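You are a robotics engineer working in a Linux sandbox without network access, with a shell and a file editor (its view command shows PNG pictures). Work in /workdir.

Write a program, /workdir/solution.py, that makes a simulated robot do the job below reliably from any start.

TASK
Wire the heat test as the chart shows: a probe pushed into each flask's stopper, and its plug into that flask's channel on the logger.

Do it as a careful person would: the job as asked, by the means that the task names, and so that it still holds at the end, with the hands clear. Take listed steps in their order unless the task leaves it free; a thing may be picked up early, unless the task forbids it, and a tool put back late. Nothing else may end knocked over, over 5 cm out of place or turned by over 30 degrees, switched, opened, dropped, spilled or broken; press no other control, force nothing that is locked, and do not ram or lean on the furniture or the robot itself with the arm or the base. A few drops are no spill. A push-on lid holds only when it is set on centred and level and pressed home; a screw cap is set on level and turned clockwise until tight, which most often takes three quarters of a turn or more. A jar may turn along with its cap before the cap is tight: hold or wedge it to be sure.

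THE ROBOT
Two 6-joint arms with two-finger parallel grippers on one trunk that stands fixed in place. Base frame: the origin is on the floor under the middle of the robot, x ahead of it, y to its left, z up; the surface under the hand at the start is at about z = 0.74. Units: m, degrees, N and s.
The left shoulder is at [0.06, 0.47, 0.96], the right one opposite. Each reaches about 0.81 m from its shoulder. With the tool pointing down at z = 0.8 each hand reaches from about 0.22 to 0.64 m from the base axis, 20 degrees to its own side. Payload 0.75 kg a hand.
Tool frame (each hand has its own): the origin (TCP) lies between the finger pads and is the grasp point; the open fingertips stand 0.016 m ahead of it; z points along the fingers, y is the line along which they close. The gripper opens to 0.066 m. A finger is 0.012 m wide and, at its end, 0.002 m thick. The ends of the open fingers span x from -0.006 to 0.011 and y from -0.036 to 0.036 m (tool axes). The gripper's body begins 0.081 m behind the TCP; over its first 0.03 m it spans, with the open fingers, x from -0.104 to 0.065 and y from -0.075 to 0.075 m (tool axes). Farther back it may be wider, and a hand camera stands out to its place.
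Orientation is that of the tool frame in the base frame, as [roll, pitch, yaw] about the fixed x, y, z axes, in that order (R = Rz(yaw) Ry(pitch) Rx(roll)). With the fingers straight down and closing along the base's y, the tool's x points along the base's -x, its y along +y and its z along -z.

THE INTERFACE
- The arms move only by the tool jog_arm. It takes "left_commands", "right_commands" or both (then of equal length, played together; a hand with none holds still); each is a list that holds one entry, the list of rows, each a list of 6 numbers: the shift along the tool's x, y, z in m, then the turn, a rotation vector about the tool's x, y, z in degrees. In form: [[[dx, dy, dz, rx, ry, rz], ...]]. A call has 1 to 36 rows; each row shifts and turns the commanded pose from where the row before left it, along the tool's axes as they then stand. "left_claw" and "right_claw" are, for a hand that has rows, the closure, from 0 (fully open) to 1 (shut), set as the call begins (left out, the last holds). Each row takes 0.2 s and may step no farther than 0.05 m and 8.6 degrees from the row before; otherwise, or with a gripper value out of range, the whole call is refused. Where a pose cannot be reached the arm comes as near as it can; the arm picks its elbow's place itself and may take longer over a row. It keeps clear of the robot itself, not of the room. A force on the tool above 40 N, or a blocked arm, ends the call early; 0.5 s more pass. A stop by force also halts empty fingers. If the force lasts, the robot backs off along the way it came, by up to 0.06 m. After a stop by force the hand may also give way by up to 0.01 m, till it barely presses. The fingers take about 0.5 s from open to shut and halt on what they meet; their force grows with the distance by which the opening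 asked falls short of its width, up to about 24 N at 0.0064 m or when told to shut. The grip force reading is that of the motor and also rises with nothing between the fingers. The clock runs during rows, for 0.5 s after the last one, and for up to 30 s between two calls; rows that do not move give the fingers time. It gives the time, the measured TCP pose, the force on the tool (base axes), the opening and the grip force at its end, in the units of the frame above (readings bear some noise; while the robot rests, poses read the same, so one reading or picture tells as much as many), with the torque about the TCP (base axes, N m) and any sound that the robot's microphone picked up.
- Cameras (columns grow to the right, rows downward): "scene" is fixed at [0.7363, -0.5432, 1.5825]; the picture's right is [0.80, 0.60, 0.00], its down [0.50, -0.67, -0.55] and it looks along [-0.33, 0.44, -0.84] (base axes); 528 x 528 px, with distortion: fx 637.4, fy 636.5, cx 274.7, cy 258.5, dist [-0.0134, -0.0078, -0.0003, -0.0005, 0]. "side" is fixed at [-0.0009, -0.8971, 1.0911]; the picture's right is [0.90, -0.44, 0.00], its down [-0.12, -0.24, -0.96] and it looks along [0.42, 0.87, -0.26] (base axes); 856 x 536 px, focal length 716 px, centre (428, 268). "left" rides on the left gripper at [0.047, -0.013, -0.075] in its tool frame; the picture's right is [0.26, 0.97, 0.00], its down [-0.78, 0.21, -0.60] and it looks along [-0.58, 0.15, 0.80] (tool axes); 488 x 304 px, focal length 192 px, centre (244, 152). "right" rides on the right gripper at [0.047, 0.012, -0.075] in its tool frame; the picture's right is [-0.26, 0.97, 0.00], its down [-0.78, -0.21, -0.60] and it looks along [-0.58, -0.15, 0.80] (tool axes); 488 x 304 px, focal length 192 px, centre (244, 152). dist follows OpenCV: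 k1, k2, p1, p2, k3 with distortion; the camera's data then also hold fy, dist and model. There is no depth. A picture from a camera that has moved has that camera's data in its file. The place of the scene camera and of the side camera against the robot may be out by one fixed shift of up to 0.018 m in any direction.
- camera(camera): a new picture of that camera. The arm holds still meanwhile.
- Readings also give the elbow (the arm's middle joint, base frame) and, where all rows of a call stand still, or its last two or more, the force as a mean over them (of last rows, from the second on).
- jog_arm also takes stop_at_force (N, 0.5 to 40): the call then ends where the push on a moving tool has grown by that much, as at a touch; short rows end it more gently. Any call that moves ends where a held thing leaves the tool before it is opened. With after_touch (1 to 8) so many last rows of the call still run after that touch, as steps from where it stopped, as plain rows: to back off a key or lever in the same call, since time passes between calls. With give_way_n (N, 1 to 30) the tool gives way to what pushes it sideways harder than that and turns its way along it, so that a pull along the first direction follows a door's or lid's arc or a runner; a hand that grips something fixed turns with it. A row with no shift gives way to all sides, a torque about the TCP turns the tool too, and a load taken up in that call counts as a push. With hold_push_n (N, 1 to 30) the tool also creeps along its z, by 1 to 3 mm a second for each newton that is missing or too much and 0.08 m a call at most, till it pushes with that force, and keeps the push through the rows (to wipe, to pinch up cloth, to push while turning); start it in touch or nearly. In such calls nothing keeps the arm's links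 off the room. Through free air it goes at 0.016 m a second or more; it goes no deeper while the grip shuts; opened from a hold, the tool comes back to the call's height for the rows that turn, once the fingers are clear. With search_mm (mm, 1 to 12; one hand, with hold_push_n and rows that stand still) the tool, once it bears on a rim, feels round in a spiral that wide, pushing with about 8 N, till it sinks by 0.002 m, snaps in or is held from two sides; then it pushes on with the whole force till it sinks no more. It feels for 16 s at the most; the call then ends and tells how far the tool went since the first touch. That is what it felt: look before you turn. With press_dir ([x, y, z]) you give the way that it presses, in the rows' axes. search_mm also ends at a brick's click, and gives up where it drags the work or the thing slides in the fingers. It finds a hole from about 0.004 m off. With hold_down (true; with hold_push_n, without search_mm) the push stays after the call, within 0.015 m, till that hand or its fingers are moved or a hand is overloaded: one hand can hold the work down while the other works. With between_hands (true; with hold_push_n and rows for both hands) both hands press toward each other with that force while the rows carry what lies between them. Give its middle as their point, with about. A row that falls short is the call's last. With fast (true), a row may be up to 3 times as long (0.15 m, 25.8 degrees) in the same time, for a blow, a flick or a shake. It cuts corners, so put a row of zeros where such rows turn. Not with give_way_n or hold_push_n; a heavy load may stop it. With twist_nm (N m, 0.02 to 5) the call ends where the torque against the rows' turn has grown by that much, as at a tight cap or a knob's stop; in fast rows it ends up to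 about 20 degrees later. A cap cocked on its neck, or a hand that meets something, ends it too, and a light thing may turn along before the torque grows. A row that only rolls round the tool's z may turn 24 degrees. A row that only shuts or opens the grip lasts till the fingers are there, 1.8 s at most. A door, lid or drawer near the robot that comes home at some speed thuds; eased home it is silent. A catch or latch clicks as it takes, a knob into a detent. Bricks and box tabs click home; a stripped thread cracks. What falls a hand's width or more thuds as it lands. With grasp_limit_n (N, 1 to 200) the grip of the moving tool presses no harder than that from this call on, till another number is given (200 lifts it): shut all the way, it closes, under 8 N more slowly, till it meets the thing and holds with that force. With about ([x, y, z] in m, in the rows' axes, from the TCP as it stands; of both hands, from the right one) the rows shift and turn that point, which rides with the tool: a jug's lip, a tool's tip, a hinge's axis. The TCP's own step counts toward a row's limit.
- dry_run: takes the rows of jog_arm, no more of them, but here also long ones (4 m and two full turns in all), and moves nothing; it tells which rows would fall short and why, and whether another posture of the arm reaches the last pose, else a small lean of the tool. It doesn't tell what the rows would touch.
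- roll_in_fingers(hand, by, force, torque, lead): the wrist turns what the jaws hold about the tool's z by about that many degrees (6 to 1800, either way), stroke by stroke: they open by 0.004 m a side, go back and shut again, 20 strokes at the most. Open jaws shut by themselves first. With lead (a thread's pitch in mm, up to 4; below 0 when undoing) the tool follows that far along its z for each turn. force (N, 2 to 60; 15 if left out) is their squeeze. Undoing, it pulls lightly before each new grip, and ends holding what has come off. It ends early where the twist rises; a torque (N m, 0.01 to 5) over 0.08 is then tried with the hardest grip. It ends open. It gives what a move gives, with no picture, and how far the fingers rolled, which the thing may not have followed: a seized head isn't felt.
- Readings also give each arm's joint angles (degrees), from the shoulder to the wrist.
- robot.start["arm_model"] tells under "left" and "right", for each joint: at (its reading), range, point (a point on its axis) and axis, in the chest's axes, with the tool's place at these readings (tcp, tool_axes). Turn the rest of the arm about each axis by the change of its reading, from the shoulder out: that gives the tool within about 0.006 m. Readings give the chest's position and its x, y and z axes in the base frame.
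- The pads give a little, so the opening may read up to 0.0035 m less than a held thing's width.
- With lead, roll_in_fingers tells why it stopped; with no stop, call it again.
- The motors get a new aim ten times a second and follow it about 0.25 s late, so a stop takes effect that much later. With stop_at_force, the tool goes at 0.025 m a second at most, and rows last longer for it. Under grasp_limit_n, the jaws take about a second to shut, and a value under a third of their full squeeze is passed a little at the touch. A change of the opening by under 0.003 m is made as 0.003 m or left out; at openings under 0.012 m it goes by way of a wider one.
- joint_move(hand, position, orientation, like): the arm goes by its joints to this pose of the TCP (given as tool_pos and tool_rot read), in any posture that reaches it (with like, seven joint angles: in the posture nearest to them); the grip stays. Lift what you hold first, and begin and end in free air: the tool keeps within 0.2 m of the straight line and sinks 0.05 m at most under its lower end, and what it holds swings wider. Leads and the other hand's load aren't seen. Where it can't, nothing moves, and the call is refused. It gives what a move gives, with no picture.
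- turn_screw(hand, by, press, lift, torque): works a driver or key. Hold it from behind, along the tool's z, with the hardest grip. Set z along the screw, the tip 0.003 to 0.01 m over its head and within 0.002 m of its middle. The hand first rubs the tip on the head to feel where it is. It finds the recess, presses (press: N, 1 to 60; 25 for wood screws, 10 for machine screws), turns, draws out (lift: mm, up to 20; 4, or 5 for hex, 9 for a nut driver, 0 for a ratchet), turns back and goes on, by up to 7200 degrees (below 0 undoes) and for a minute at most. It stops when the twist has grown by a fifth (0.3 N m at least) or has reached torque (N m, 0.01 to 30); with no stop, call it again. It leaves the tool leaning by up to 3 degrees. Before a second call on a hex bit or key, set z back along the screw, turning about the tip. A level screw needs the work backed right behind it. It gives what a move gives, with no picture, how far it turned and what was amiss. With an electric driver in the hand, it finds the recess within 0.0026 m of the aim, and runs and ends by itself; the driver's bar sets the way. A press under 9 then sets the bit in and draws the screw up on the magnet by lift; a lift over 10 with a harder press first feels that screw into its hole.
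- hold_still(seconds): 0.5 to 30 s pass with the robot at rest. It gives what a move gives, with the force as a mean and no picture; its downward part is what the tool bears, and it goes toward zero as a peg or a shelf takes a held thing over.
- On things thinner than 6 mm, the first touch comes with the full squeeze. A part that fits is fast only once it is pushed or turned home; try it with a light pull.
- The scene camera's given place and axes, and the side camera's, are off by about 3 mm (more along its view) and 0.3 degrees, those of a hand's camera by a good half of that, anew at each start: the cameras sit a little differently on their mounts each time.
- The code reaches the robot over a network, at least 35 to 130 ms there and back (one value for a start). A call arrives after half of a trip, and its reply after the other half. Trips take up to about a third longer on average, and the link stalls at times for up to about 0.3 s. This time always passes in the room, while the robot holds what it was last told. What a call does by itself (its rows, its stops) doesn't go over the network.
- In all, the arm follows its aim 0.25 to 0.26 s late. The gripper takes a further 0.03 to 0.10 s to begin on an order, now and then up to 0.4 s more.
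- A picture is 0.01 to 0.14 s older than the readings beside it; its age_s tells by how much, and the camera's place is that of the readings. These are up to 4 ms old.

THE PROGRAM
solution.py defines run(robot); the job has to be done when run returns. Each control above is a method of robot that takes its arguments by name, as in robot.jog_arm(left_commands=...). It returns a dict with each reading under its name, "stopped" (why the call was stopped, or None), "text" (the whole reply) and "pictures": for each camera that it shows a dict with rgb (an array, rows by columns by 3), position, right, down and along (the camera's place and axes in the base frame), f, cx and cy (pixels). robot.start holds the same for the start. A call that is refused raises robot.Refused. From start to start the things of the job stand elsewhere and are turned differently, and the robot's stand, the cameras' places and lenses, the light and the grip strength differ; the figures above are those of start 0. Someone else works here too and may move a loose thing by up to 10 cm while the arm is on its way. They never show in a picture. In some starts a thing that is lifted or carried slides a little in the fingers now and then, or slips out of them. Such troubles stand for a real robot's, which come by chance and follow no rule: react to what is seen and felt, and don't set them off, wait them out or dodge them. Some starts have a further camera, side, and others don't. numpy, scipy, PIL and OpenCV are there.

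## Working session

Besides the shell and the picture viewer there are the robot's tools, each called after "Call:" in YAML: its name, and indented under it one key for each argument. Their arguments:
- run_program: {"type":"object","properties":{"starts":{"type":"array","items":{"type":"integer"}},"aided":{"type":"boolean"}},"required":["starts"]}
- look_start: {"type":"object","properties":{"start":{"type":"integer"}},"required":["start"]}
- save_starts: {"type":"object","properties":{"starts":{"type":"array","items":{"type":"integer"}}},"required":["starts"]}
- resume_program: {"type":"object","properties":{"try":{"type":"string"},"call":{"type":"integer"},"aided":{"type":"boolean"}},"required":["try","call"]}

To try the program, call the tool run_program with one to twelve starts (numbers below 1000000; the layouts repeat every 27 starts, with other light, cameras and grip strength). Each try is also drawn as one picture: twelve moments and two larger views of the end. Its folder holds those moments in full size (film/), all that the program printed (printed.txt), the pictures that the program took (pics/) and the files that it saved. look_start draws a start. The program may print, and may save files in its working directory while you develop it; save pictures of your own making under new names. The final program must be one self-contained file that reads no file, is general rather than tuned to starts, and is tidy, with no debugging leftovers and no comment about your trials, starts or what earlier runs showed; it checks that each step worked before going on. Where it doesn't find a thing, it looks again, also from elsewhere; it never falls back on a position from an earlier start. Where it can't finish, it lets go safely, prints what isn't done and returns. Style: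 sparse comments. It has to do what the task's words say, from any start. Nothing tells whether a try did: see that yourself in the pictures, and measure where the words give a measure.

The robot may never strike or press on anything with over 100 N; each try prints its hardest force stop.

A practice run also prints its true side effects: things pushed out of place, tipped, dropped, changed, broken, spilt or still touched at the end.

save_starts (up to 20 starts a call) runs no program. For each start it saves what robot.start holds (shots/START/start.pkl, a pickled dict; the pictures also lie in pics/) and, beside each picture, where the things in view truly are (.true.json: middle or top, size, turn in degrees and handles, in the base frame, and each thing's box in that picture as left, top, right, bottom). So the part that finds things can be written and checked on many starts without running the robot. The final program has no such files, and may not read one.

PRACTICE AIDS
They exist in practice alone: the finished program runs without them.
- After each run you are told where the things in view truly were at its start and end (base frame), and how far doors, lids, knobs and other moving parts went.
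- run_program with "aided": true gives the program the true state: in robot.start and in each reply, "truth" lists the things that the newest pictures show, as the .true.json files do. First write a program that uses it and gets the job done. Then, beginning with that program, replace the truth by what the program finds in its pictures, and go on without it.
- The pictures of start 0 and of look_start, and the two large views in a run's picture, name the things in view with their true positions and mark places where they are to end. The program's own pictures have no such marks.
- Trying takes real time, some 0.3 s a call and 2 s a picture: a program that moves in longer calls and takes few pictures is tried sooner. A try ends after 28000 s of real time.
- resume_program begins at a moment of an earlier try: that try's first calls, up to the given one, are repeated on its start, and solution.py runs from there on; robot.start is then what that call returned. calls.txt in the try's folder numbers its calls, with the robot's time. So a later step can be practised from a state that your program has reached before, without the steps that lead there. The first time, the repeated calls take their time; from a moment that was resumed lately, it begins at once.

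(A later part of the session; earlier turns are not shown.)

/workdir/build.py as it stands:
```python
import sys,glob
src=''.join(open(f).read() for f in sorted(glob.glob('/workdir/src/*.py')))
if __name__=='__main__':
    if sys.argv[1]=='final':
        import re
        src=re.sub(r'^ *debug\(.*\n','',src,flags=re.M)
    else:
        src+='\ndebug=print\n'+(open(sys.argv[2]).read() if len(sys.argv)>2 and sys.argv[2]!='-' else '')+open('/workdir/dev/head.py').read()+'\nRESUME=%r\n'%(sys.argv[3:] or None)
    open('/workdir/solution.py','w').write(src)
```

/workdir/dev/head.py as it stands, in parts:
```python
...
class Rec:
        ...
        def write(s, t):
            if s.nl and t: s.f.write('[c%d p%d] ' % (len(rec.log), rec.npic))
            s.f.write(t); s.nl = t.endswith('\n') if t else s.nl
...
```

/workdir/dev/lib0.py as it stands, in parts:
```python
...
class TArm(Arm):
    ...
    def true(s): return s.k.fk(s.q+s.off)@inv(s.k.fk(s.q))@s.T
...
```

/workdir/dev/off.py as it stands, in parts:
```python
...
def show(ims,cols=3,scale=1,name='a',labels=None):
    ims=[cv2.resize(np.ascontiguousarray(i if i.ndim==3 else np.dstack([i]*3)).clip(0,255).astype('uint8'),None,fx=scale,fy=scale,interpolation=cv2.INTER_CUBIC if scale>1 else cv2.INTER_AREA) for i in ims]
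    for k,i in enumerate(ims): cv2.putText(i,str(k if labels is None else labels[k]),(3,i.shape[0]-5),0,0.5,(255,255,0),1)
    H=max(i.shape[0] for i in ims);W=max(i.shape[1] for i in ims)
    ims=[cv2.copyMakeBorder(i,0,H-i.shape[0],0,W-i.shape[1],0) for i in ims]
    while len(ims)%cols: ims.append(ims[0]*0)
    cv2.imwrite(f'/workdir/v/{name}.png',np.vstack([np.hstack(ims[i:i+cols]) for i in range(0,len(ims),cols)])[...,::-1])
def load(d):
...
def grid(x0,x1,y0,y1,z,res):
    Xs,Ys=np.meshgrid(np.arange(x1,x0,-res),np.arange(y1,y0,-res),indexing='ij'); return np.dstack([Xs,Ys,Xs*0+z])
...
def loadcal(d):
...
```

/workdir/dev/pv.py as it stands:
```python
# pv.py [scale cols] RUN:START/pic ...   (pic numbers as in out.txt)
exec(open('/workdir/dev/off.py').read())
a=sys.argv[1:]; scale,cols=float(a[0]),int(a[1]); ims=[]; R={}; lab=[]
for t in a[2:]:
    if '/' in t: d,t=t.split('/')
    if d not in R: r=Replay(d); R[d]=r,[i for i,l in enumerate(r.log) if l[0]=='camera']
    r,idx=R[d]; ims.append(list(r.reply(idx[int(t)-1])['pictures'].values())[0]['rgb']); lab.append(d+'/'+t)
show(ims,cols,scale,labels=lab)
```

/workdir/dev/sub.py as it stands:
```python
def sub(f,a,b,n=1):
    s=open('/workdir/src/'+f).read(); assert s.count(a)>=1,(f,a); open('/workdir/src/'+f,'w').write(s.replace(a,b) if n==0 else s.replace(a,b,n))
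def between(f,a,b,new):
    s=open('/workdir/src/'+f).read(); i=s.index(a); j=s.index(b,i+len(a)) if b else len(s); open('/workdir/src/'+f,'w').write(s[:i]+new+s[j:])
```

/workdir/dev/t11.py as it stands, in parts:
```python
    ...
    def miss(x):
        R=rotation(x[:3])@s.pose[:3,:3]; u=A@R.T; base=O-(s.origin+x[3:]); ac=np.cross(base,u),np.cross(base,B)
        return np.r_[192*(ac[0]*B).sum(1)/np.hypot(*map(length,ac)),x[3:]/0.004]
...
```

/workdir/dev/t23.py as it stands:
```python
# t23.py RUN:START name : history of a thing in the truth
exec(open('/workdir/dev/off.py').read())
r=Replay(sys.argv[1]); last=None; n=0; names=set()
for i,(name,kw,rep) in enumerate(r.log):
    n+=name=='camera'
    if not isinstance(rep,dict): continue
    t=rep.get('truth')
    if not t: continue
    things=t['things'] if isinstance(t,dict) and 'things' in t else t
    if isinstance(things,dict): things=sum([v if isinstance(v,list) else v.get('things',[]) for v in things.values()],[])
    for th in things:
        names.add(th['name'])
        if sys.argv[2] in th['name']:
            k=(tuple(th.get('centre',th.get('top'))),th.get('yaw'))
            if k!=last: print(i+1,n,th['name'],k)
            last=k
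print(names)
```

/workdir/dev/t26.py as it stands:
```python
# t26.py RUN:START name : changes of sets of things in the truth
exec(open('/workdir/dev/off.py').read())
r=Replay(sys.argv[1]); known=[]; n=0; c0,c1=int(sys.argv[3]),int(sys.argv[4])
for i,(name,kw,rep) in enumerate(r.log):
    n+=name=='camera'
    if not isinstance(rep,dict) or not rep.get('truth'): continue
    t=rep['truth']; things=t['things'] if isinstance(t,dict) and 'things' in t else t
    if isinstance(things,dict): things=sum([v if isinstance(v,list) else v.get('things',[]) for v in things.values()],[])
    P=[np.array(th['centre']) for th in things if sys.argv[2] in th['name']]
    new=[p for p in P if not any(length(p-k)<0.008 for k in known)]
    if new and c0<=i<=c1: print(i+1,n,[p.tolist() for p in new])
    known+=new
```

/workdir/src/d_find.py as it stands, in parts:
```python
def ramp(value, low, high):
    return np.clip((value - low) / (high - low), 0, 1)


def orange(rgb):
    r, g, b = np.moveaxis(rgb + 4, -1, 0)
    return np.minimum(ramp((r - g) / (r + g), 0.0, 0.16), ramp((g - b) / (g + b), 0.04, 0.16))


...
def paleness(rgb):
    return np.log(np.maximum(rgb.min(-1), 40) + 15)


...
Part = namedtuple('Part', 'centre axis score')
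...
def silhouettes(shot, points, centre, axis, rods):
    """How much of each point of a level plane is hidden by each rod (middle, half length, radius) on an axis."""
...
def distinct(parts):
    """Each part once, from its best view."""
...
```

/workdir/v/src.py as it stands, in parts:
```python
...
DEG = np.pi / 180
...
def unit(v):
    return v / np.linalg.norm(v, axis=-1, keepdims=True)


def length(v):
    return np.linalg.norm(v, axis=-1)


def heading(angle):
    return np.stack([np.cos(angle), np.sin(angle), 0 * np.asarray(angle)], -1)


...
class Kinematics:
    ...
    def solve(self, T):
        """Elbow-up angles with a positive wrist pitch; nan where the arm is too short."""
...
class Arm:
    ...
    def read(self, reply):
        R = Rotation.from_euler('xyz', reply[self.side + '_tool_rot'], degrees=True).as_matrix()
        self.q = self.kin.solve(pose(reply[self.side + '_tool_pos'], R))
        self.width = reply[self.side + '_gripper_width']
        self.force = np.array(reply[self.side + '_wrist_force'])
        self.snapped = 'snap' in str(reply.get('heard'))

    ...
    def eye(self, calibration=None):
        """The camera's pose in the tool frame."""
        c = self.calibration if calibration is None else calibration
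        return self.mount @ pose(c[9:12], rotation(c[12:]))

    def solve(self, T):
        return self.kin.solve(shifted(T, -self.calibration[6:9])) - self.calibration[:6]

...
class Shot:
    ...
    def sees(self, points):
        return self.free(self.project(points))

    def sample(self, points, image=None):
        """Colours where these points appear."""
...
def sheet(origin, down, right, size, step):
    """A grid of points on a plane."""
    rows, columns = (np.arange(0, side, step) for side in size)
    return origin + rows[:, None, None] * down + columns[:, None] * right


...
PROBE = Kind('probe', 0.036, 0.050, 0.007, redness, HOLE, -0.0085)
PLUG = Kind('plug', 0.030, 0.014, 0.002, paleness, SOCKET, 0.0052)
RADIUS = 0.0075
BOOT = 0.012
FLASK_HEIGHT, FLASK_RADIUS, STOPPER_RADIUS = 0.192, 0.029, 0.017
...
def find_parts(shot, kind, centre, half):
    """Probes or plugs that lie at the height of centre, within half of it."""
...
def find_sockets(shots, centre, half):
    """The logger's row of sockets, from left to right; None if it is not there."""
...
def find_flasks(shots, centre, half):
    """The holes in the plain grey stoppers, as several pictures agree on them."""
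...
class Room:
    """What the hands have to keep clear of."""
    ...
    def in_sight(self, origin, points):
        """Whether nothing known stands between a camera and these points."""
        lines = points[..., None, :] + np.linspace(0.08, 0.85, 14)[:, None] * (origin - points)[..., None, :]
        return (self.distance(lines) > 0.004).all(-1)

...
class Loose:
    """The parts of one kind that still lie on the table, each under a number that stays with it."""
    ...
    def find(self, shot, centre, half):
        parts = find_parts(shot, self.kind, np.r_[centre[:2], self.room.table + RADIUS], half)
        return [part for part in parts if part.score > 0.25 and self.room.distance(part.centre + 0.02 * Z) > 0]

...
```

```bash
cd /workdir && python3 dev/pv.py 1 2 23:1/34 37 23:4/46 48 23:1/101 104 && grep -E "push" runs/023_start1/out.txt | head -34 | cut -c1-100 | sed 's/  */ /g'
```

```text
[c141 p36] push [-0.6 -1.3 -4.1] [-2. -2.9 6. ] 4 [ 0.1 -0.2 0.4] False
[c142 p36] push [-0.7 -1.3 -4.9] [-1.6 -4. 7. ] 6 [ 0. -0.4 0.2] False
[c143 p36] push [-0.7 -1.3 -7.1] [ 1.2 -0.4 4.9] 7 [ 0.2 -0.1 0.2] False
[c144 p36] push [-0.5 -1.3 -8.1] [-2. -3.4 9.9] 9 [ 0. -0.1 0.2] False
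[c145 p36] push [-0.5 -1.3 -8.6] [-1.1 -2.7 9.8] 11 [ 0. -0.1 0.1] False
[c146 p36] push [-0.6 -1.6 -9.9] [ 1.1 2.3 13.3] 12 [ 0.2 -0.2 0.2] False
[c147 p36] push [ -0.5 -1.5 -10.1] [-1.9 -2.2 17.2] 15 [ 0.2 -0.3 0.1] False
[c148 p36] push [ -0.1 -1.6 -12. ] [-4.5 -6. 15.9] 16 [ 0.2 0. -0.2] False
[c149 p36] push [ -0.2 -1.7 -12.8] [-1. 0. 21.1] 18 [ 0.4 -0.3 -0.1] False
[c150 p36] push [ -0.1 -1.5 -12.9] [-6.3 -5.6 21.8] 21 [ 0.2 -0.1 -0. ] False
[c151 p36] push [ -0.1 -1.7 -13. ] [-5.4 -9.1 25.8] 24 [ 0.5 0. -0.3] False
[c152 p36] push [ -0.2 -1.6 -13.3] [ 1.1 3.8 29.2] 26 [ 0.4 0. -0.1] False
[c166 p37] push [ -0.5 -0.7 -10.8] [-8.1 -8.9 8.6] 6 [-0.2 -0.3 -0.1] False
[c167 p37] push [ -0.5 -1.1 -11.1] [-0.3 -0.7 9.5] 8 [ 0.2 -0.2 0.1] False
[c168 p37] push [ -0.5 -1.1 -11.1] [-4.1 -5.4 12.1] 11 [ 0.3 -0.2 -0.1] False
[c169 p37] push [ -0.5 -1.2 -11.7] [-3.3 -5.4 15.9] 14 [ 0. -0.1 -0.1] False
[c170 p37] push [ 0.2 -1.2 -12.2] [-4.6 -3.7 17.8] 16 [ 0.2 -0.3 -0.1] False
[c171 p37] push [ 0.2 -1.4 -12.4] [-6.1 -5.5 22.3] 19 [ 0.4 -0.2 -0.1] False
[c172 p37] push [ 0.1 -1.1 -12.6] [-4.4 -3.5 22.1] 21 [ 0.6 0. -0.4] False
[c173 p37] push [ 0.2 -1.2 -12.5] [-5.3 -6.8 23.6] 25 [ 0.4 -0.1 -0.5] False
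[c174 p37] push [ -1. -1. -14.9] [ 2.8 3.2 27.1] 25 [ 0.7 0.1 -0.5] True
[c255 p53] push [-0.5 -1.6 -4.7] [-7. -5.8 9.7] 4 [-0.1 -0.1 0.4] False
[c256 p53] push [-0.5 -1.6 -7.3] [-8. -7. 9.6] 4 [-0.2 -0.1 0.4] False
[c257 p53] push [ 0.4 -1.7 -8.8] [-8.1 -7.4 11.9] 5 [-0.3 -0.3 0.5] False
[c258 p53] push [ 0.6 -1.8 -9.2] [-8.4 -7.4 13.2] 7 [-0.2 -0.1 0.2] False
[c259 p53] push [ 0.3 -1.7 -9.7] [-4.9 -3.3 13.7] 10 [-0.4 -0.1 0.6] False
[c260 p53] push [ 0.1 -1.7 -10. ] [ 0.7 0.5 13.7] 12 [-0.2 -0. 0.4] False
[c261 p53] push [ -0.2 -1.7 -13.7] [ 2.9 3.5 11.4] 11 [ 0.1 -0.1 0.2] True
[c262 p53] push [ 0.2 -1.8 -14. ] [-10.6 -10.2 19.7] 14 [-0.2 -0.4 0.3] False
[c371 p64] push [ 0.6 -2. -4.3] [-4.4 -3.3 6.7] 3 [ 0.2 -0.1 -0. ] False
[c372 p64] push [ 0.6 -2.1 -7. ] [-0.6 0.3 5.1] 3 [ 0.1 -0.2 0. ] False
[c373 p64] push [ 0.6 -1.9 -8.1] [-3.7 -2.9 8.3] 5 [-0.2 -0.3 0.2] False
[c374 p64] push [ 0.7 -2.3 -8.9] [-1.2 -0.2 9.7] 7 [ 0.1 -0.1 0.2] False
[c375 p64] push [ 0.6 -2.3 -9. ] [2.2 2.3 9.8] 10 [ 0.1 -0.1 -0.1] False
```

View /workdir/v/a.png

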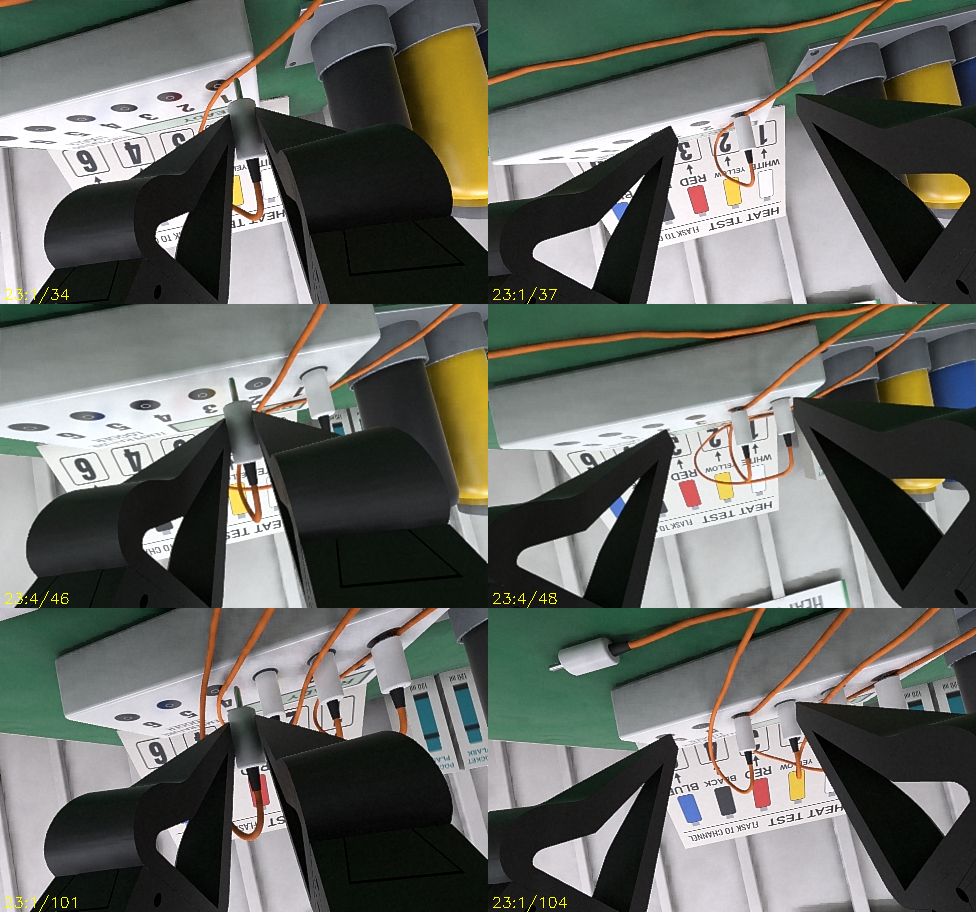

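```bash
cd /workdir && cat dev/t15.py; python3 dev/t26.py 23:7 "temperature probe" 85 200 | tail -4; python3 dev/t23.py 23:2 "temperature logger" | tail -3;  python3 dev/t23.py 23:4 "temperature logger" | tail -3; for s in 1 3 4 6 8 9 11; do python3 dev/t23.py 23:$s "temperature logger" | grep -v "{" | sed -n '1p;$p' | tr '\n' ' '; echo; done; grep -E "scan probe [0-9]{2} looks" runs/023_start{3,4}/out.txt
```

```text
exec(open('/workdir/dev/off.py').read())
debug=lambda *a:None
def tr(frame,event,arg):
    if frame.f_code.co_name!='fit_part': return None
    def loc(frame,event,arg):
        if event=='return':
            l=frame.f_locals; print('  line',frame.f_lineno,l['centre'][:2].round(3),len(l['points']),{k:np.round(l[k],2).tolist() for k in('fit','body','ground','boots') if k in l}, 'OK' if arg else '')
        return loc
    return loc
for t in sys.argv[1:]:
    d,k,x,y=t.split('/'); r,arms,shots=loadcal(d); s=shots[int(k)-1]; kind=PROBE if s.arm.side=='left' else PLUG
    tz=np.median(find_sockets(shots[:26], np.array([0.52, -0.08, 0.74 + LOGGER_HEIGHT]), (0.17, 0.42))[:,2])-0.05
    print(t); sys.settrace(tr); ps=find_parts(s,kind,np.r_[float(x),float(y),tz+RADIUS],0.012); sys.settrace(None); print(ps)
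90 37 [[0.314, 0.332, 0.748], [0.346, 0.212, 0.748]]
92 38 [[0.329, 0.341, 0.748], [0.35, 0.202, 0.748]]
93 38 [[0.339, 0.325, 0.748], [0.358, 0.185, 0.747]]
127 42 [[0.348, 0.325, 0.748]]
311 73 temperature logger ((0.558, -0.108, 0.765), -89.0)
312 73 temperature logger ((0.557, -0.108, 0.765), -88.0)
{'test flask', 'logger plug', 'temperature logger', 'probe lead', 'temperature probe'}
447 98 temperature logger ((0.532, -0.062, 0.765), -85.0)
503 107 temperature logger ((0.533, -0.062, 0.765), -85.0)
{'logger plug', 'temperature probe', 'flask cup', 'test flask', 'temperature logger', 'probe lead'}
1 0 temperature logger ((0.533, -0.133, 0.765), -88.0) 1 0 temperature logger ((0.533, -0.133, 0.765), -88.0) 
1 0 temperature logger ((0.538, -0.025, 0.765), -87.0) 1 0 temperature logger ((0.538, -0.025, 0.765), -87.0) 
1 0 temperature logger ((0.532, -0.062, 0.765), -85.0) 503 107 temperature logger ((0.533, -0.062, 0.765), -85.0) 
34 15 temperature logger ((0.538, -0.055, 0.765), -87.0) 557 83 temperature logger ((0.538, -0.055, 0.765), -87.0) 
44 20 temperature logger ((0.563, -0.233, 0.765), -92.0) 44 20 temperature logger ((0.563, -0.233, 0.765), -92.0) 
34 15 temperature logger ((0.553, -0.098, 0.765), -86.0) 877 89 temperature logger ((0.553, -0.098, 0.765), -86.0) 
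34 15 temperature logger ((0.56, -0.095, 0.765), -89.0) 227 59 temperature logger ((0.562, -0.096, 0.765), -88.0) 
runs/023_start3/out.txt:[c262 p75] scan probe 23 looks; {0: [0.0, -0.0], 1: [-0.0, 1.0], 2: [0.0, 1.0], 3: [-6.0, -30.0], 4: [-1.0, 0.0]} 5
runs/023_start4/out.txt:[c244 p61] scan probe 11 looks; {0: [-0.0, -0.0], 1: [-0.0, 0.0], 2: [-0.0, -0.0], 3: [22.0, -19.0], 4: [-0.0, 0.0]} 5
runs/023_start4/out.txt:[c364 p85] scan probe 11 looks; {0: [0.0, 0.0], 1: [0.0, 0.0], 2: [-0.0, 0.0], 3: [0.0, -0.0], 4: [29.0, 0.0]} 5
```

```bash
cd /workdir && cat > dev/t29.py <<'E'
# t29.py probe|plug RUN:START[:maxpic] ... : detection benchmark against the truth; misses go to v/a.png
exec(open('/workdir/dev/off.py').read())
debug=lambda *a:None
kind=PROBE if sys.argv[1]=='probe' else PLUG
name='temperature probe' if kind is PROBE else 'logger plug'
def things(t):
    t=t['things'] if isinstance(t,dict) and 'things' in t else t
    return sum([v if isinstance(v,list) else v.get('things',[]) for v in t.values()],[]) if isinstance(t,dict) else t
ims=[];lab=[];tot=hit=0;fp=0;errs=[];miss=[]
for spec in sys.argv[2:]:
    d=':'.join(spec.split(':')[:2]); r,arms,shots=loadcal(d); top=int((spec.split(':')+[999])[2])
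    room=Room(arms); room.sockets=find_sockets(shots[:26],np.array([0.52,-0.08,0.79]),(0.17,0.42)); room.table=np.median(room.sockets[:,2])-0.05
    room.holes=find_flasks(shots[:26],np.array([0.54,0.22,room.table+FLASK_HEIGHT]),(0.16,0.36))
    loose=Loose(room,kind,arms[kind is PLUG]); seen=set()
    for k,s in enumerate(shots[:top],1):
        if s.arm is not loose.arm or not s.truth or (s.width<0.02): continue
        T=[np.array(t['centre']) for t in things(s.truth) if t['name']==name and t['centre'][2]<0.753]
        key=(tuple(s.origin.round(2)),tuple(np.round(sum(T,np.zeros(3)),2)))
        if key in seen: continue
        seen.add(key)
        found=loose.find(s,s.origin,0.28)
        for p in found:
            if min([length((p.centre-c)[:2]) for c in T]+[1])>0.016: fp+=1; print('FP?',d,k,p.centre.round(3),round(p.score,2))
        for c in T:
            v=s.origin-c
            if length(v)<0.43 and unit(v)[2]>0.7 and s.sees(c+0.04*heading(np.arange(4)*np.pi/2)).all() and room.in_sight(s.origin,c[None]+[0,0,0.005])[0]:
                tot+=1; ok=min([length((p.centre-c)[:2]) for p in found]+[1])<0.016; hit+=ok
                if not ok:
                    miss.append(f'{d}/{k}/{c[0]:.3f}/{c[1]:.3f}'); ims.append(s.sample(grid(c[0]-0.04,c[0]+0.04,c[1]-0.06,c[1]+0.06,c[2],0.0007))); lab.append(f'{d}/{k}')
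print('recall',hit,tot,'fp',fp); open('/workdir/v/miss.txt','w').write(' '.join(miss))
if ims: show(ims[:42],6,labels=lab)
E
time python3 dev/t29.py probe 23:1 23:3 23:4 23:7:100 23:9 23:6
```

```text
< truncated: earlier output is in /tmp/bash_jobs.1000/346323849d98/stdout >
0.304 0.444 0.747] 1.11
FP? 23:4 65 [0.377 0.422 0.747] 0.91
FP? 23:4 65 [0.453 0.365 0.747] 0.81
FP? 23:4 66 [0.247 0.377 0.747] 1.14
FP? 23:4 66 [0.304 0.444 0.747] 1.03
FP? 23:4 66 [0.377 0.422 0.747] 0.9
FP? 23:4 67 [0.454 0.366 0.747] 0.78
FP? 23:4 67 [0.377 0.423 0.747] 0.73
FP? 23:4 75 [0.247 0.377 0.747] 1.18
FP? 23:4 75 [0.304 0.444 0.747] 1.09
FP? 23:4 75 [0.377 0.421 0.747] 0.9
FP? 23:4 75 [0.482 0.365 0.747] 0.58
FP? 23:4 76 [0.247 0.376 0.747] 1.16
FP? 23:4 76 [0.304 0.444 0.747] 1.04
FP? 23:4 76 [0.377 0.422 0.747] 0.92
FP? 23:4 77 [0.377 0.423 0.747] 0.76
FP? 23:4 79 [0.247 0.377 0.747] 0.9
FP? 23:4 79 [0.304 0.445 0.747] 0.76
FP? 23:4 79 [0.378 0.423 0.747] 0.7
FP? 23:4 79 [0.483 0.366 0.747] 0.44
FP? 23:4 80 [0.305 0.443 0.747] 0.89
FP? 23:4 80 [0.378 0.421 0.747] 0.83
FP? 23:4 80 [0.248 0.376 0.747] 0.81
FP? 23:4 85 [0.377 0.421 0.747] 0.67
FP? 23:4 85 [0.404 0.269 0.747] 0.44
FP? 23:4 89 [0.247 0.377 0.747] 1.16
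FP? 23:4 89 [0.306 0.416 0.747] 1.06
FP? 23:4 89 [0.377 0.422 0.747] 0.87
FP? 23:4 89 [0.482 0.365 0.747] 0.58
FP? 23:4 90 [0.247 0.376 0.747] 1.13
FP? 23:4 90 [0.306 0.415 0.747] 1.07
FP? 23:4 90 [0.377 0.422 0.747] 0.9
FP? 23:4 91 [0.306 0.415 0.747] 0.81
FP? 23:4 91 [0.377 0.423 0.747] 0.72
FP? 23:4 109 [0.328 0.357 0.747] 1.01
FP? 23:4 109 [0.377 0.421 0.747] 0.92
FP? 23:4 109 [0.481 0.365 0.747] 0.56
FP? 23:4 110 [0.327 0.357 0.747] 0.92
FP? 23:4 110 [0.377 0.421 0.747] 0.91
FP? 23:4 110 [0.48  0.364 0.747] 0.54
FP? 23:4 111 [0.264 0.289 0.747] 1.08
FP? 23:4 111 [0.328 0.357 0.747] 0.89
FP? 23:4 112 [0.265 0.289 0.747] 1.0
FP? 23:4 112 [0.328 0.358 0.747] 0.86
FP? 23:4 112 [0.377 0.422 0.747] 0.74
FP? 23:4 113 [0.327 0.357 0.747] 0.75
FP? 23:4 114 [0.328 0.357 0.747] 2.23
FP? 23:4 114 [0.377 0.422 0.747] 1.86
FP? 23:4 115 [0.328 0.357 0.747] 2.71
FP? 23:4 115 [0.377 0.422 0.747] 2.08
FP? 23:4 122 [0.265 0.289 0.747] 1.11
FP? 23:4 122 [0.377 0.422 0.747] 0.9
FP? 23:4 122 [0.482 0.365 0.747] 0.56
FP? 23:4 123 [0.265 0.289 0.747] 1.12
FP? 23:4 123 [0.482 0.365 0.747] 0.53
FP? 23:4 124 [0.265 0.289 0.747] 0.91
FP? 23:4 124 [0.378 0.422 0.747] 0.68
FP? 23:4 124 [0.483 0.366 0.747] 0.48
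FP? 23:4 125 [0.265 0.289 0.747] 0.95
FP? 23:4 125 [0.483 0.367 0.747] 0.51
FP? 23:4 126 [0.377 0.421 0.747] 2.16
FP? 23:4 127 [0.377 0.421 0.747] 2.6
FP? 23:4 134 [0.264 0.289 0.747] 0.97
FP? 23:4 134 [0.404 0.27  0.747] 0.95
FP? 23:4 134 [0.482 0.366 0.747] 0.49
FP? 23:4 135 [0.264 0.289 0.747] 2.3
FP? 23:4 136 [0.264 0.289 0.747] 2.84
FP? 23:4 143 [0.404 0.269 0.747] 1.11
FP? 23:4 143 [0.482 0.365 0.747] 0.54
FP? 23:4 144 [0.403 0.27  0.747] 2.25
FP? 23:4 144 [0.481 0.366 0.747] 1.0
FP? 23:4 145 [0.403 0.27  0.747] 2.84
FP? 23:4 145 [0.481 0.366 0.747] 1.12
FP? 23:4 152 [0.482 0.365 0.747] 0.61
FP? 23:4 153 [0.481 0.365 0.747] 1.51
FP? 23:4 154 [0.481 0.365 0.747] 2.08
FP? 23:4 155 [0.482 0.365 0.747] 0.6
FP? 23:4 158 [0.418 0.361 0.747] 1.05
FP? 23:4 159 [0.418 0.361 0.747] 2.26
FP? 23:4 160 [0.418 0.361 0.747] 2.69
FP? 23:7 1 [0.267 0.448 0.75 ] 0.82
FP? 23:7 1 [0.314 0.433 0.75 ] 0.75
FP? 23:7 1 [0.373 0.407 0.75 ] 0.68
FP? 23:7 2 [0.229 0.379 0.75 ] 0.79
FP? 23:7 2 [0.268 0.449 0.75 ] 0.68
FP? 23:7 2 [0.314 0.434 0.75 ] 0.66
FP? 23:7 3 [0.374 0.407 0.75 ] 0.71
FP? 23:7 5 [0.373 0.407 0.75 ] 0.85
FP? 23:7 7 [0.373 0.407 0.75 ] 0.7
FP? 23:7 8 [0.314 0.434 0.75 ] 0.96
FP? 23:7 8 [0.374 0.407 0.75 ] 0.94
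FP? 23:7 9 [0.229 0.379 0.75 ] 1.05
FP? 23:7 9 [0.267 0.448 0.75 ] 0.97
FP? 23:7 9 [0.314 0.434 0.75 ] 0.89
FP? 23:7 9 [0.373 0.407 0.75 ] 0.85
FP? 23:7 10 [0.229 0.378 0.75 ] 1.06
FP? 23:7 10 [0.314 0.434 0.75 ] 0.93
FP? 23:7 10 [0.373 0.407 0.75 ] 0.92
FP? 23:7 10 [0.268 0.448 0.75 ] 0.91
FP? 23:7 11 [0.374 0.408 0.75 ] 0.87
FP? 23:7 11 [0.314 0.434 0.75 ] 0.83
FP? 23:7 11 [0.268 0.448 0.75 ] 0.78
FP? 23:7 27 [0.229 0.379 0.75 ] 1.18
FP? 23:7 27 [0.267 0.448 0.75 ] 1.05
FP? 23:7 27 [0.314 0.434 0.75 ] 0.97
FP? 23:7 27 [0.373 0.407 0.75 ] 0.9
FP? 23:7 28 [0.268 0.448 0.75 ] 1.18
FP? 23:7 28 [0.23  0.379 0.75 ] 1.16
Still running in the background as job /tmp/bash_jobs.1000/346323849d98 (pid 5627).
```

View /workdir/v/a.png

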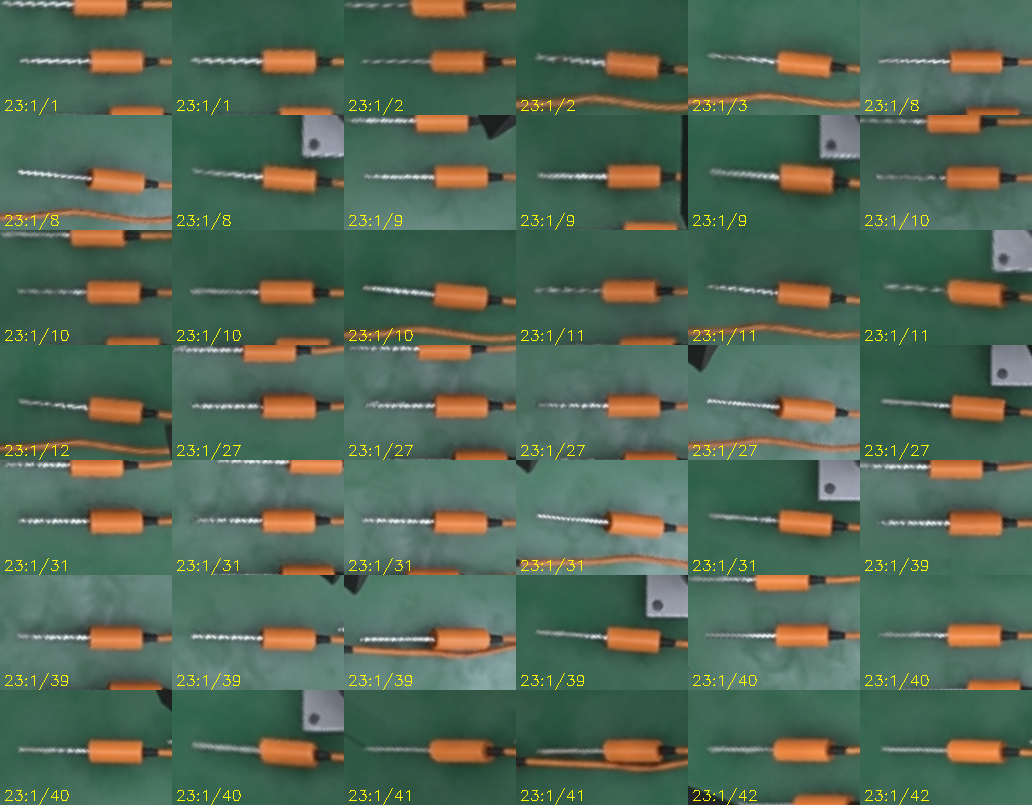

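```bash
cd /workdir; kill -- -$(cat /tmp/bash_jobs.1000/346323849d98/pid) 2>/dev/null; sleep 1; ps aux | grep -c "dev/t29"; python3 - <<'E'
import json
d=json.load(open('/workdir/shots/7/pics/000_scene.true.json'))
for t in d['things']:
    if 'probe' in t['name'] and 'lead' not in t['name'] or 'plug' in t['name']: print(str(t)[:200])
E
diff -rq src dev/src_ctx4 | head -3; cp -r src dev/src_ctx5
```

```text
1
{'name': 'temperature probe', 'centre': [0.225, 0.4, 0.747], 'size': [0.015, 0.015, 0.098], 'yaw': -1.0, 'tilt': 90, 'foot_top_z': [0.737, 0.757], 'box': [271, 388, 286, 437]}
{'name': 'logger plug', 'centre': [0.218, -0.267, 0.747], 'size': [0.015, 0.015, 0.056], 'yaw': 179.0, 'tilt': 90, 'foot_top_z': [0.737, 0.757], 'box': [342, 116, 350, 137]}
{'name': 'temperature probe', 'centre': [0.263, 0.47, 0.747], 'size': [0.015, 0.015, 0.098], 'yaw': 0.0, 'tilt': 90, 'foot_top_z': [0.737, 0.757], 'box': [244, 418, 259, 469]}
{'name': 'logger plug', 'centre': [0.261, -0.173, 0.747], 'size': [0.015, 0.015, 0.056], 'yaw': 180.0, 'tilt': 90, 'foot_top_z': [0.737, 0.757], 'box': [315, 147, 324, 168]}
{'name': 'temperature probe', 'centre': [0.309, 0.455, 0.747], 'size': [0.015, 0.015, 0.098], 'yaw': 0.0, 'tilt': 90, 'foot_top_z': [0.737, 0.757], 'box': [223, 405, 237, 456]}
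{'name': 'logger plug', 'centre': [0.319, -0.209, 0.747], 'size': [0.015, 0.015, 0.056], 'yaw': -7.0, 'tilt': 90, 'foot_top_z': [0.738, 0.757], 'box': [296, 128, 303, 149]}
{'name': 'temperature probe', 'centre': [0.356, 0.306, 0.747], 'size': [0.015, 0.015, 0.098], 'yaw': -7.0, 'tilt': 90, 'foot_top_z': [0.737, 0.757], 'box': [217, 329, 236, 374]}
{'name': 'logger plug', 'centre': [0.285, -0.328, 0.747], 'size': [0.015, 0.015, 0.056], 'yaw': 170.0, 'tilt': 90, 'foot_top_z': [0.737, 0.757], 'box': [319, 89, 329, 107]}
{'name': 'temperature probe', 'centre': [0.369, 0.429, 0.747], 'size': [0.015, 0.015, 0.098], 'yaw': -2.0, 'tilt': 90, 'foot_top_z': [0.737, 0.757], 'box': [196, 385, 213, 434]}
{'name': 'logger plug', 'centre': [0.346, -0.238, 0.747], 'size': [0.015, 0.015, 0.056], 'yaw': 178.0, 'tilt': 90, 'foot_top_z': [0.737, 0.757], 'box': [286, 115, 295, 133]}
Files src/a_geom.py and dev/src_ctx4/a_geom.py differ
Files src/b_arm.py and dev/src_ctx4/b_arm.py differ
Files src/c_shot.py and dev/src_ctx4/c_shot.py differ
```

```bash
cd /workdir && cat > dev/t29.py <<'E'
# t29.py probe|plug RUN:START[:maxpic] ... : recall against the truth; misses go to v/a.png
exec(open('/workdir/dev/off.py').read())
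debug=lambda *a:None
kind=PROBE if sys.argv[1]=='probe' else PLUG
name='temperature probe' if kind is PROBE else 'logger plug'
def things(t):
    t=t['things'] if isinstance(t,dict) and 'things' in t else t
    return sum([v if isinstance(v,list) else v.get('things',[]) for v in t.values()],[]) if isinstance(t,dict) else t
def body(t):
    a=heading(np.radians(t['yaw']+90)); a=a*np.sign(a[1])*(1 if kind is PROBE else -1)
    return np.array(t['centre'])-a*(kind.pin-BOOT)/2
def roomof(r,arms,shots):
    f=r.dir+'/room.pkl'; room=Room(arms)
    if not os.path.exists(f):
        s=find_sockets(shots[:26],np.array([0.52,-0.08,0.79]),(0.17,0.42)); t=np.median(s[:,2])-0.05
        pickle.dump((s,t,find_flasks(shots[:26],np.array([0.54,0.22,t+FLASK_HEIGHT]),(0.16,0.36))),open(f,'wb'))
    room.sockets,room.table,room.holes=pickle.load(open(f,'rb')); return room
if __name__=='__main__':
  ims=[];lab=[];tot=hit=0;miss=[]
  for spec in sys.argv[2:]:
    d=':'.join(spec.split(':')[:2]); r,arms,shots=loadcal(d); top=int((spec.split(':')+[999])[2]); room=roomof(r,arms,shots)
    loose=Loose(room,kind,arms[kind is PLUG]); seen=set()
    for k,s in enumerate(shots[:top],1):
        if s.arm is not loose.arm or not s.truth or (s.width<0.02): continue
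        for c in [body(t) for t in things(s.truth) if t['name']==name and t['centre'][2]<0.753]:
            key=(tuple(s.origin.round(2)),tuple(c.round(2))); v=s.origin-c
            if key in seen: continue
            seen.add(key)
            if length(v)<0.43 and unit(v)[2]>0.7 and s.sees(c+0.04*heading(np.arange(4)*np.pi/2)).all() and room.in_sight(s.origin,c[None]+[0,0,0.005])[0]:
                ok=len(loose.find(s,c,0.016))>0; tot+=1; hit+=ok
                if not ok:
                    miss.append(f'{d}/{k}/{c[0]:.3f}/{c[1]:.3f}'); ims.append(s.sample(grid(c[0]-0.04,c[0]+0.04,c[1]-0.06,c[1]+0.06,c[2],0.0007))); lab.append(f'{d}/{k}')
  print('recall',hit,tot); open('/workdir/v/miss.txt','w').write(' '.join(miss))
  if ims: show(ims[:42],6,labels=lab)
E
export OMP_NUM_THREADS=1 OPENBLAS_NUM_THREADS=1; time timeout 500 python3 dev/t29.py probe 23:1 23:3 23:4 23:7:100 23:9 23:6
```

```text
recall 415 463
real	2m45.760s
user	2m43.192s
sys	0m2.538s
```

View /workdir/v/a.png

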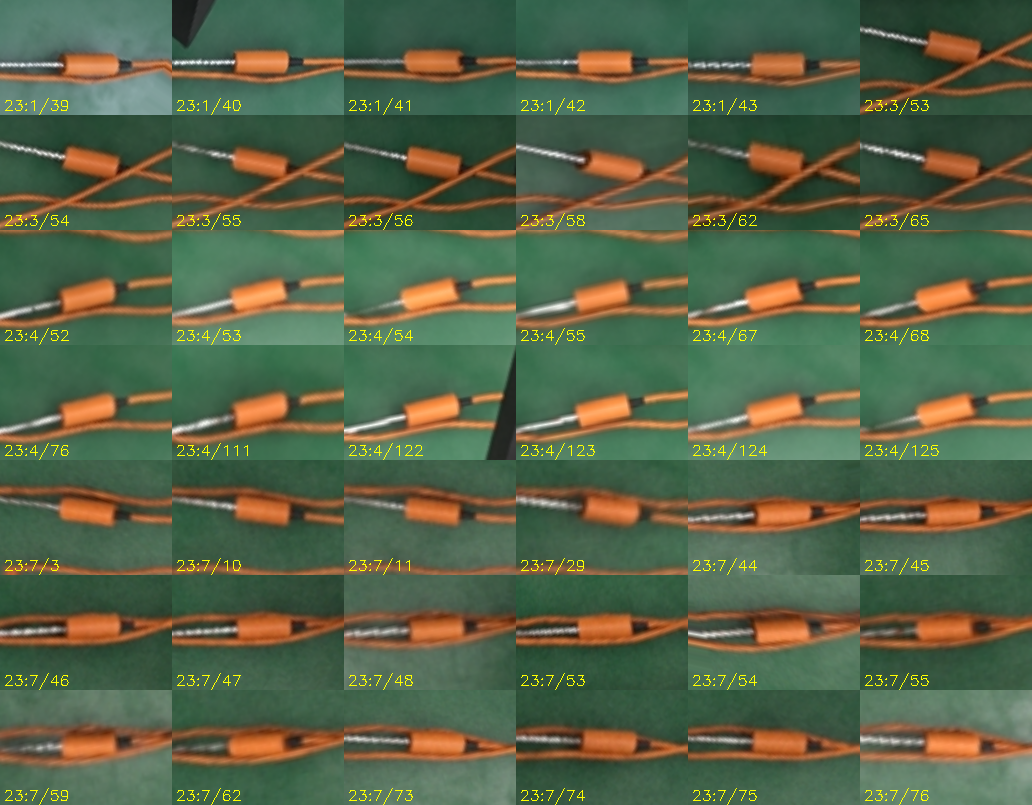

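```bash
cd /workdir && cat > dev/t30.py <<'E'
# reasons for the misses in v/miss.txt
__name__='x'; sys_argv=__import__('sys').argv
exec(open('/workdir/dev/t29.py').read())
def tr(frame,event,arg):
    if frame.f_code.co_name!='fit_part': return None
    def loc(frame,event,arg):
        if event=='return':
            l=frame.f_locals
            if length((l['centre']-c)[:2])<0.016: out.append(' '.join(f'{k}={np.round(l[k],2).tolist()}' for k in('fit','boots') if k in l)+f" n={len(l['points'])}"+(' OK %.2f'%arg.score if arg else ''))
        return loc
    return loc
C={}
for t in open('/workdir/v/miss.txt').read().split():
    d,k,x,y=t.split('/')
    if d not in C: r,arms,shots=loadcal(d); C={d:(shots,roomof(r,arms,shots))}
    shots,room=C[d]; c=np.r_[float(x),float(y),room.table+RADIUS]; out=[]
    sys.settrace(tr); find_parts(shots[int(k)-1],kind,c,0.016); sys.settrace(None); print(d,k,' | '.join(out))
E
export OMP_NUM_THREADS=1; python3 dev/t30.py probe
```

```text
23:1 39 fit=0.63 boots=[1.0, 0.5] n=1647
23:1 40 fit=0.55 boots=[1.0, 0.27] n=1647
23:1 41 fit=0.57 boots=[1.0, 0.67] n=1647
23:1 42 fit=0.58 boots=[1.0, 0.58] n=1647
23:1 43 fit=0.58 boots=[1.0, 0.23] n=1647
23:3 53 fit=0.8 boots=[0.0, 0.0] n=1647 | fit=0.31 n=1647
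23:3 54 fit=0.78 boots=[0.0, 0.0] n=1647 | fit=0.3 n=1647
23:3 55 fit=0.76 boots=[0.0, 0.0] n=1647 | fit=0.34 n=1647
23:3 56 fit=0.78 boots=[0.0, 0.0] n=1647 | fit=0.28 n=1647
23:3 58 fit=0.83 boots=[0.09, 0.0] n=1647
23:3 62 fit=0.75 boots=[0.0, 0.0] n=1647 | fit=0.34 n=1647
23:3 65 fit=0.76 boots=[0.0, 0.0] n=1647 | fit=0.38 n=1647
23:4 52 fit=0.58 boots=[0.58, 0.0] n=1647
23:4 53 fit=0.54 boots=[0.78, 0.0] n=1647
23:4 54 fit=0.51 boots=[0.86, 0.0] n=1647
23:4 55 fit=0.63 boots=[0.86, 0.0] n=1647
23:4 67 fit=0.57 boots=[1.0, 0.0] n=1647 | fit=0.54 boots=[0.37, 0.0] n=1647
23:4 68 fit=0.58 boots=[1.0, 0.0] n=1647
23:4 76 fit=0.59 boots=[0.58, 0.0] n=1647
23:4 111 fit=0.64 boots=[0.32, 0.0] n=1647
23:4 122 fit=0.56 boots=[0.55, 0.0] n=1647
23:4 123 fit=0.56 boots=[0.55, 0.0] n=1647 | fit=0.55 boots=[0.0, 0.0] n=1647
23:4 124 fit=0.56 boots=[0.89, 0.0] n=1647
23:4 125 fit=0.55 boots=[0.98, 0.0] n=1647
23:7 3 fit=0.58 boots=[1.0, 0.6] n=1647
23:7 10 fit=0.56 boots=[1.0, 0.49] n=1647
23:7 11 fit=0.6 boots=[1.0, 0.31] n=1647
23:7 29 fit=0.65 boots=[1.0, 1.0] n=1647
23:7 44 fit=0.44 n=1647
23:7 45 fit=0.41 n=1647
23:7 46 fit=0.47 n=1647
23:7 47 fit=0.45 n=1647
23:7 48 fit=0.5 boots=[1.0, 0.16] n=1647
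23:7 53 fit=0.48 n=1647
23:7 54 fit=0.54 boots=[1.0, 0.09] n=1647 | fit=0.56 boots=[1.0, 0.63] n=1647
23:7 55 fit=0.48 n=1647
23:7 59 fit=0.58 boots=[1.0, 0.0] n=1647 | fit=0.58 boots=[1.0, 0.0] n=1647
23:7 62 fit=0.47 n=1647 | fit=0.42 n=1647
23:7 73 fit=0.51 boots=[1.0, 0.56] n=1647
23:7 74 fit=0.54 boots=[0.89, 0.83] n=1647
23:7 75 fit=0.5 boots=[0.8, 0.92] n=1647
23:7 76 fit=0.57 boots=[1.0, 0.13] n=1647
23:7 81 fit=0.51 boots=[0.87, 0.35] n=1647
23:7 84 fit=0.5 n=1647
23:7 88 fit=0.52 boots=[1.0, 0.73] n=1647
23:7 90 fit=0.54 boots=[1.0, 0.92] n=1647
23:7 92 fit=0.52 boots=[1.0, 0.3] n=1647
23:7 98 fit=0.51 boots=[1.0, 0.63] n=1647
```

```bash
cd /workdir && cat > dev/mkcases.py <<'E'
# mkcases.py : benchmark cases for the part finder
__name__='x'
import sys
sys.argv=['x','probe']
exec(open('/workdir/dev/t29.py').read())
cases=[]; full=[]
for d,top in [('23:%d'%s,999) for s in (1,2,3,4,6,8,9,11)]+[('23:7',100),('23:5',100),('21:20',999),('20:0',999),('20:10',999)]:
    r,arms,shots=loadcal(d); room=roomof(r,arms,shots); seen=set()
    for a in arms: a.robot=None; a.lens=None
    for k,s in enumerate(shots[:top],1):
        if not s.truth or s.width<0.02: continue
        kind=PROBE if s.arm.side=='left' else PLUG; name='temperature probe' if kind is PROBE else 'logger plug'
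        T=[]
        for t in things(s.truth):
            if t['name']==name and t['centre'][2]<0.753:
                a=heading(np.radians(t['yaw']+90)); T.append((body(t),a*np.sign(a[1])*s.arm.sign))
        key=(tuple(s.origin.round(2)),tuple(sum([c for c,_ in T],np.zeros(3)).round(2)))
        if key in seen or not T: continue
        seen.add(key)
        good=[bool(length(s.origin-c)<0.43 and unit(s.origin-c)[2]>0.7 and s.sees(c+0.04*heading(np.arange(4)*np.pi/2)).all() and room.in_sight(s.origin,c[None]+[0,0,0.005])[0]) for c,_ in T]
        if any(good): cases.append((d,k,T,good))
pickle.dump(cases,open('/workdir/dev/cases.pkl','wb')); print(len(cases))
E
cat > dev/bench.py <<'E'
# bench.py probe|plug every phase [full]
__name__='x'
exec(open('/workdir/dev/t29.py').read())
every,phase=int(sys.argv[2]),int(sys.argv[3]); whole=len(sys.argv)>4
C={}; ims=[];lab=[];tot=hit=wrong=fp=0; E=[]; miss=[]; t0=time.time(); n=0
for d,k,T,good in pickle.load(open('/workdir/dev/cases.pkl','rb')):
    if (T[0][0][1]>0.05)!=(kind is PROBE): continue
    n+=1
    if n%every!=phase: continue
    if d not in C: r,arms,shots=loadcal(d); C={d:(shots,roomof(r,arms,shots))}
    shots,room=C[d]; s=shots[k-1]; loose=Loose(room,kind,s.arm)
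    def crop(c,tag): ims.append(s.sample(grid(c[0]-0.04,c[0]+0.04,c[1]-0.06,c[1]+0.06,room.table+RADIUS,0.0007))); lab.append(f'{tag}{d}/{k}')
    if whole:
        found=loose.find(s,s.origin,0.28)
        for p in found:
            if min(length((p.centre-c)[:2]) for c,_ in T)>0.016: fp+=1; crop(p.centre,'FP')
    for (c,a),g in zip(T,good):
        if not g: continue
        near=[p for p in found if length((p.centre-c)[:2])<0.016] if whole else loose.find(s,c,0.016); tot+=1
        if not near: crop(c,''); miss.append(f'{d}/{k}/{c[0]:.3f}/{c[1]:.3f}'); continue
        hit+=1
        if near[0].axis@a<0: wrong+=1; crop(c,'DIR')
        else: E.append(np.r_[(near[0].centre-c)[:2]*1e3,np.cross(a,near[0].axis)[2]/DEG,int(d.split(':')[1])])
E=np.array(E)
for s in set(E[:,3]): E[E[:,3]==s,:3]-=np.median(E[E[:,3]==s,:3],0)
print('recall',hit,tot,'wrong way',wrong,'fp',fp,'err p50/95/max',np.percentile(abs(E[:,:3]),[50,95,100],0).round(1).T.tolist(),round(time.time()-t0))
open('/workdir/v/miss.txt','w').write(' '.join(miss))
if ims: show(ims[:42],6,labels=lab,name='a' if kind is PROBE else 'b')
E
export OMP_NUM_THREADS=1; time timeout 550 python3 dev/mkcases.py
```

```text
546
real	1m5.614s
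user	1m4.989s
sys	0m2.871s
```

```bash
cd /workdir && export OMP_NUM_THREADS=1 OPENBLAS_NUM_THREADS=1; (timeout 280 python3 dev/bench.py probe 3 0 > v/p.txt 2>&1 &  timeout 280 python3 dev/bench.py plug 1 0 > v/q.txt 2>&1; wait); cat v/p.txt v/q.txt
```

```text
recall 350 373 wrong way 0 fp 0 err p50/95/max [[0.4, 1.4, 6.3], [0.4, 1.5, 2.5], [0.2, 0.9, 9.3]] 110
recall 416 421 wrong way 0 fp 0 err p50/95/max [[0.4, 1.4, 2.5], [0.7, 3.0, 6.5], [0.4, 2.0, 27.0]] 80
```

```bash
cd /workdir && cat > dev/ed1.py <<'E'
exec(open('/workdir/dev/sub.py').read())
between('d_find.py','def fit_part(','def distinct(','''def rear_signs(shot, kind, end, way, body, stub):
    """How much one end of a body shows a cable and a black boot, and no steel pin."""
    side = np.cross(Z, way)
    rgb = shot.sample(sheet(end - 0.006 * side, way, side, (0.0465, 0.0125), 0.001))
    cable = orange(rgb) * ramp((rgb[..., 0] - rgb[..., 2]) / max(body.max(), 150), 0.1, 0.25)
    cable = (cable[14:23] * ramp(abs(np.arange(-6, 7)), 8, 3)).max(1).mean()
    pale = paleness(rgb[4:round(kind.pin * 1000) - 3])
    pin = ramp(pale[:, 5:8].max(1) - pale[:, [2, 10]].max(1), 0.05, 0.3).mean()
    return cable * (1 - pin) * (0.3 + 0.7 * ramp(stub.max() / body.max(), 0.7, 0.3))


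def fit_part(shot, kind, centre, angle):
    """Fit a part's outline to a candidate; None if it has not the shape, the colour and the cable."""
    half = kind.body / 2
    rods = (0, half, RADIUS), (-half - 0.006, 0.006, 0.003), (half + 0.006, 0.006, 0.003)

    def shapes(x):
        body, *stubs = silhouettes(shot, points[seen], centre + [x[0], x[1], 0], heading(angle + x[2]), rods)
        stubs = [stub * (1 - body) for stub in stubs]
        return np.column_stack([body, *stubs, 1 - body - sum(stubs)])

    def misses(x):
        cover = shapes(x)
        return tone - cover @ np.linalg.solve(cover.T @ cover + 1e-6 * np.eye(4), cover.T @ tone)

    for _ in range(2):
        axis, side = heading(angle), heading(angle + np.pi / 2)
        points = sheet(centre - (half + 0.012) * axis - 0.013 * side, axis, side, (2 * half + 0.0245, 0.0265), 0.001)
        seen = shot.sees(points)
        if seen.sum() < 600:
            return None
        rgb = shot.sample(points)
        tone = kind.tone(rgb)
        if kind is PROBE:  # leads have its colour, but are thinner
            tone = ndimage.grey_opening(tone, 9, mode='constant', cval=-9)
        rgb, tone = rgb[seen], tone[seen]
        x = least_squares(misses, np.zeros(3), x_scale=[0.001, 0.001, 0.05], method='lm', max_nfev=30).x
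        fit, (body, *stubs, ground) = 1 - misses(x).var() / tone.var(), np.linalg.lstsq(shapes(x), rgb, None)[0].clip(1)
        if fit < 0.45 or length(x[:2]) > 0.01:
            return None
        centre, angle = centre + [x[0], x[1], 0], angle + x[2]
    axis = heading(angle)
    if not shot.sees(centre + np.outer([-1, 0, 1], axis) * (half + 0.003)).all():
        return None
    signs = [rear_signs(shot, kind, centre + half * way, way, body, stub) for way, stub in zip((-axis, axis), stubs)]
    coloured = orange(body) > 0.7 if kind is PROBE else body.min() > 0.72 * body.max()
    if not coloured or kind.tone(body) < kind.tone(ground) + 0.2 or fit < 0.6 or max(signs) < 0.15:
        return None
    return Part(centre, axis * np.sign(signs[0] - signs[1]), fit ** 2 * min(np.ptp(signs), 0.4) / length(centre - shot.origin))


''')
E
python3 dev/ed1.py; export OMP_NUM_THREADS=1 OPENBLAS_NUM_THREADS=1; (timeout 280 python3 dev/bench.py probe 3 0 > v/p.txt 2>&1 &  timeout 280 python3 dev/bench.py plug 1 0 > v/q.txt 2>&1; wait); cat v/p.txt v/q.txt
```

```text
recall 364 373 wrong way 1 fp 0 err p50/95/max [[0.4, 1.8, 5.7], [0.4, 1.6, 2.4], [0.3, 2.2, 8.9]] 127
recall 414 421 wrong way 0 fp 0 err p50/95/max [[0.4, 1.4, 2.5], [0.7, 3.0, 6.5], [0.4, 2.0, 27.0]] 89
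```

```bash
cd /workdir && python3 -c "
import cv2,numpy as np
a,b=cv2.imread('v/a.png'),cv2.imread('v/b.png'); cv2.imwrite('v/c.png',np.vstack([a,b]))"
```

```text
(no output)
```

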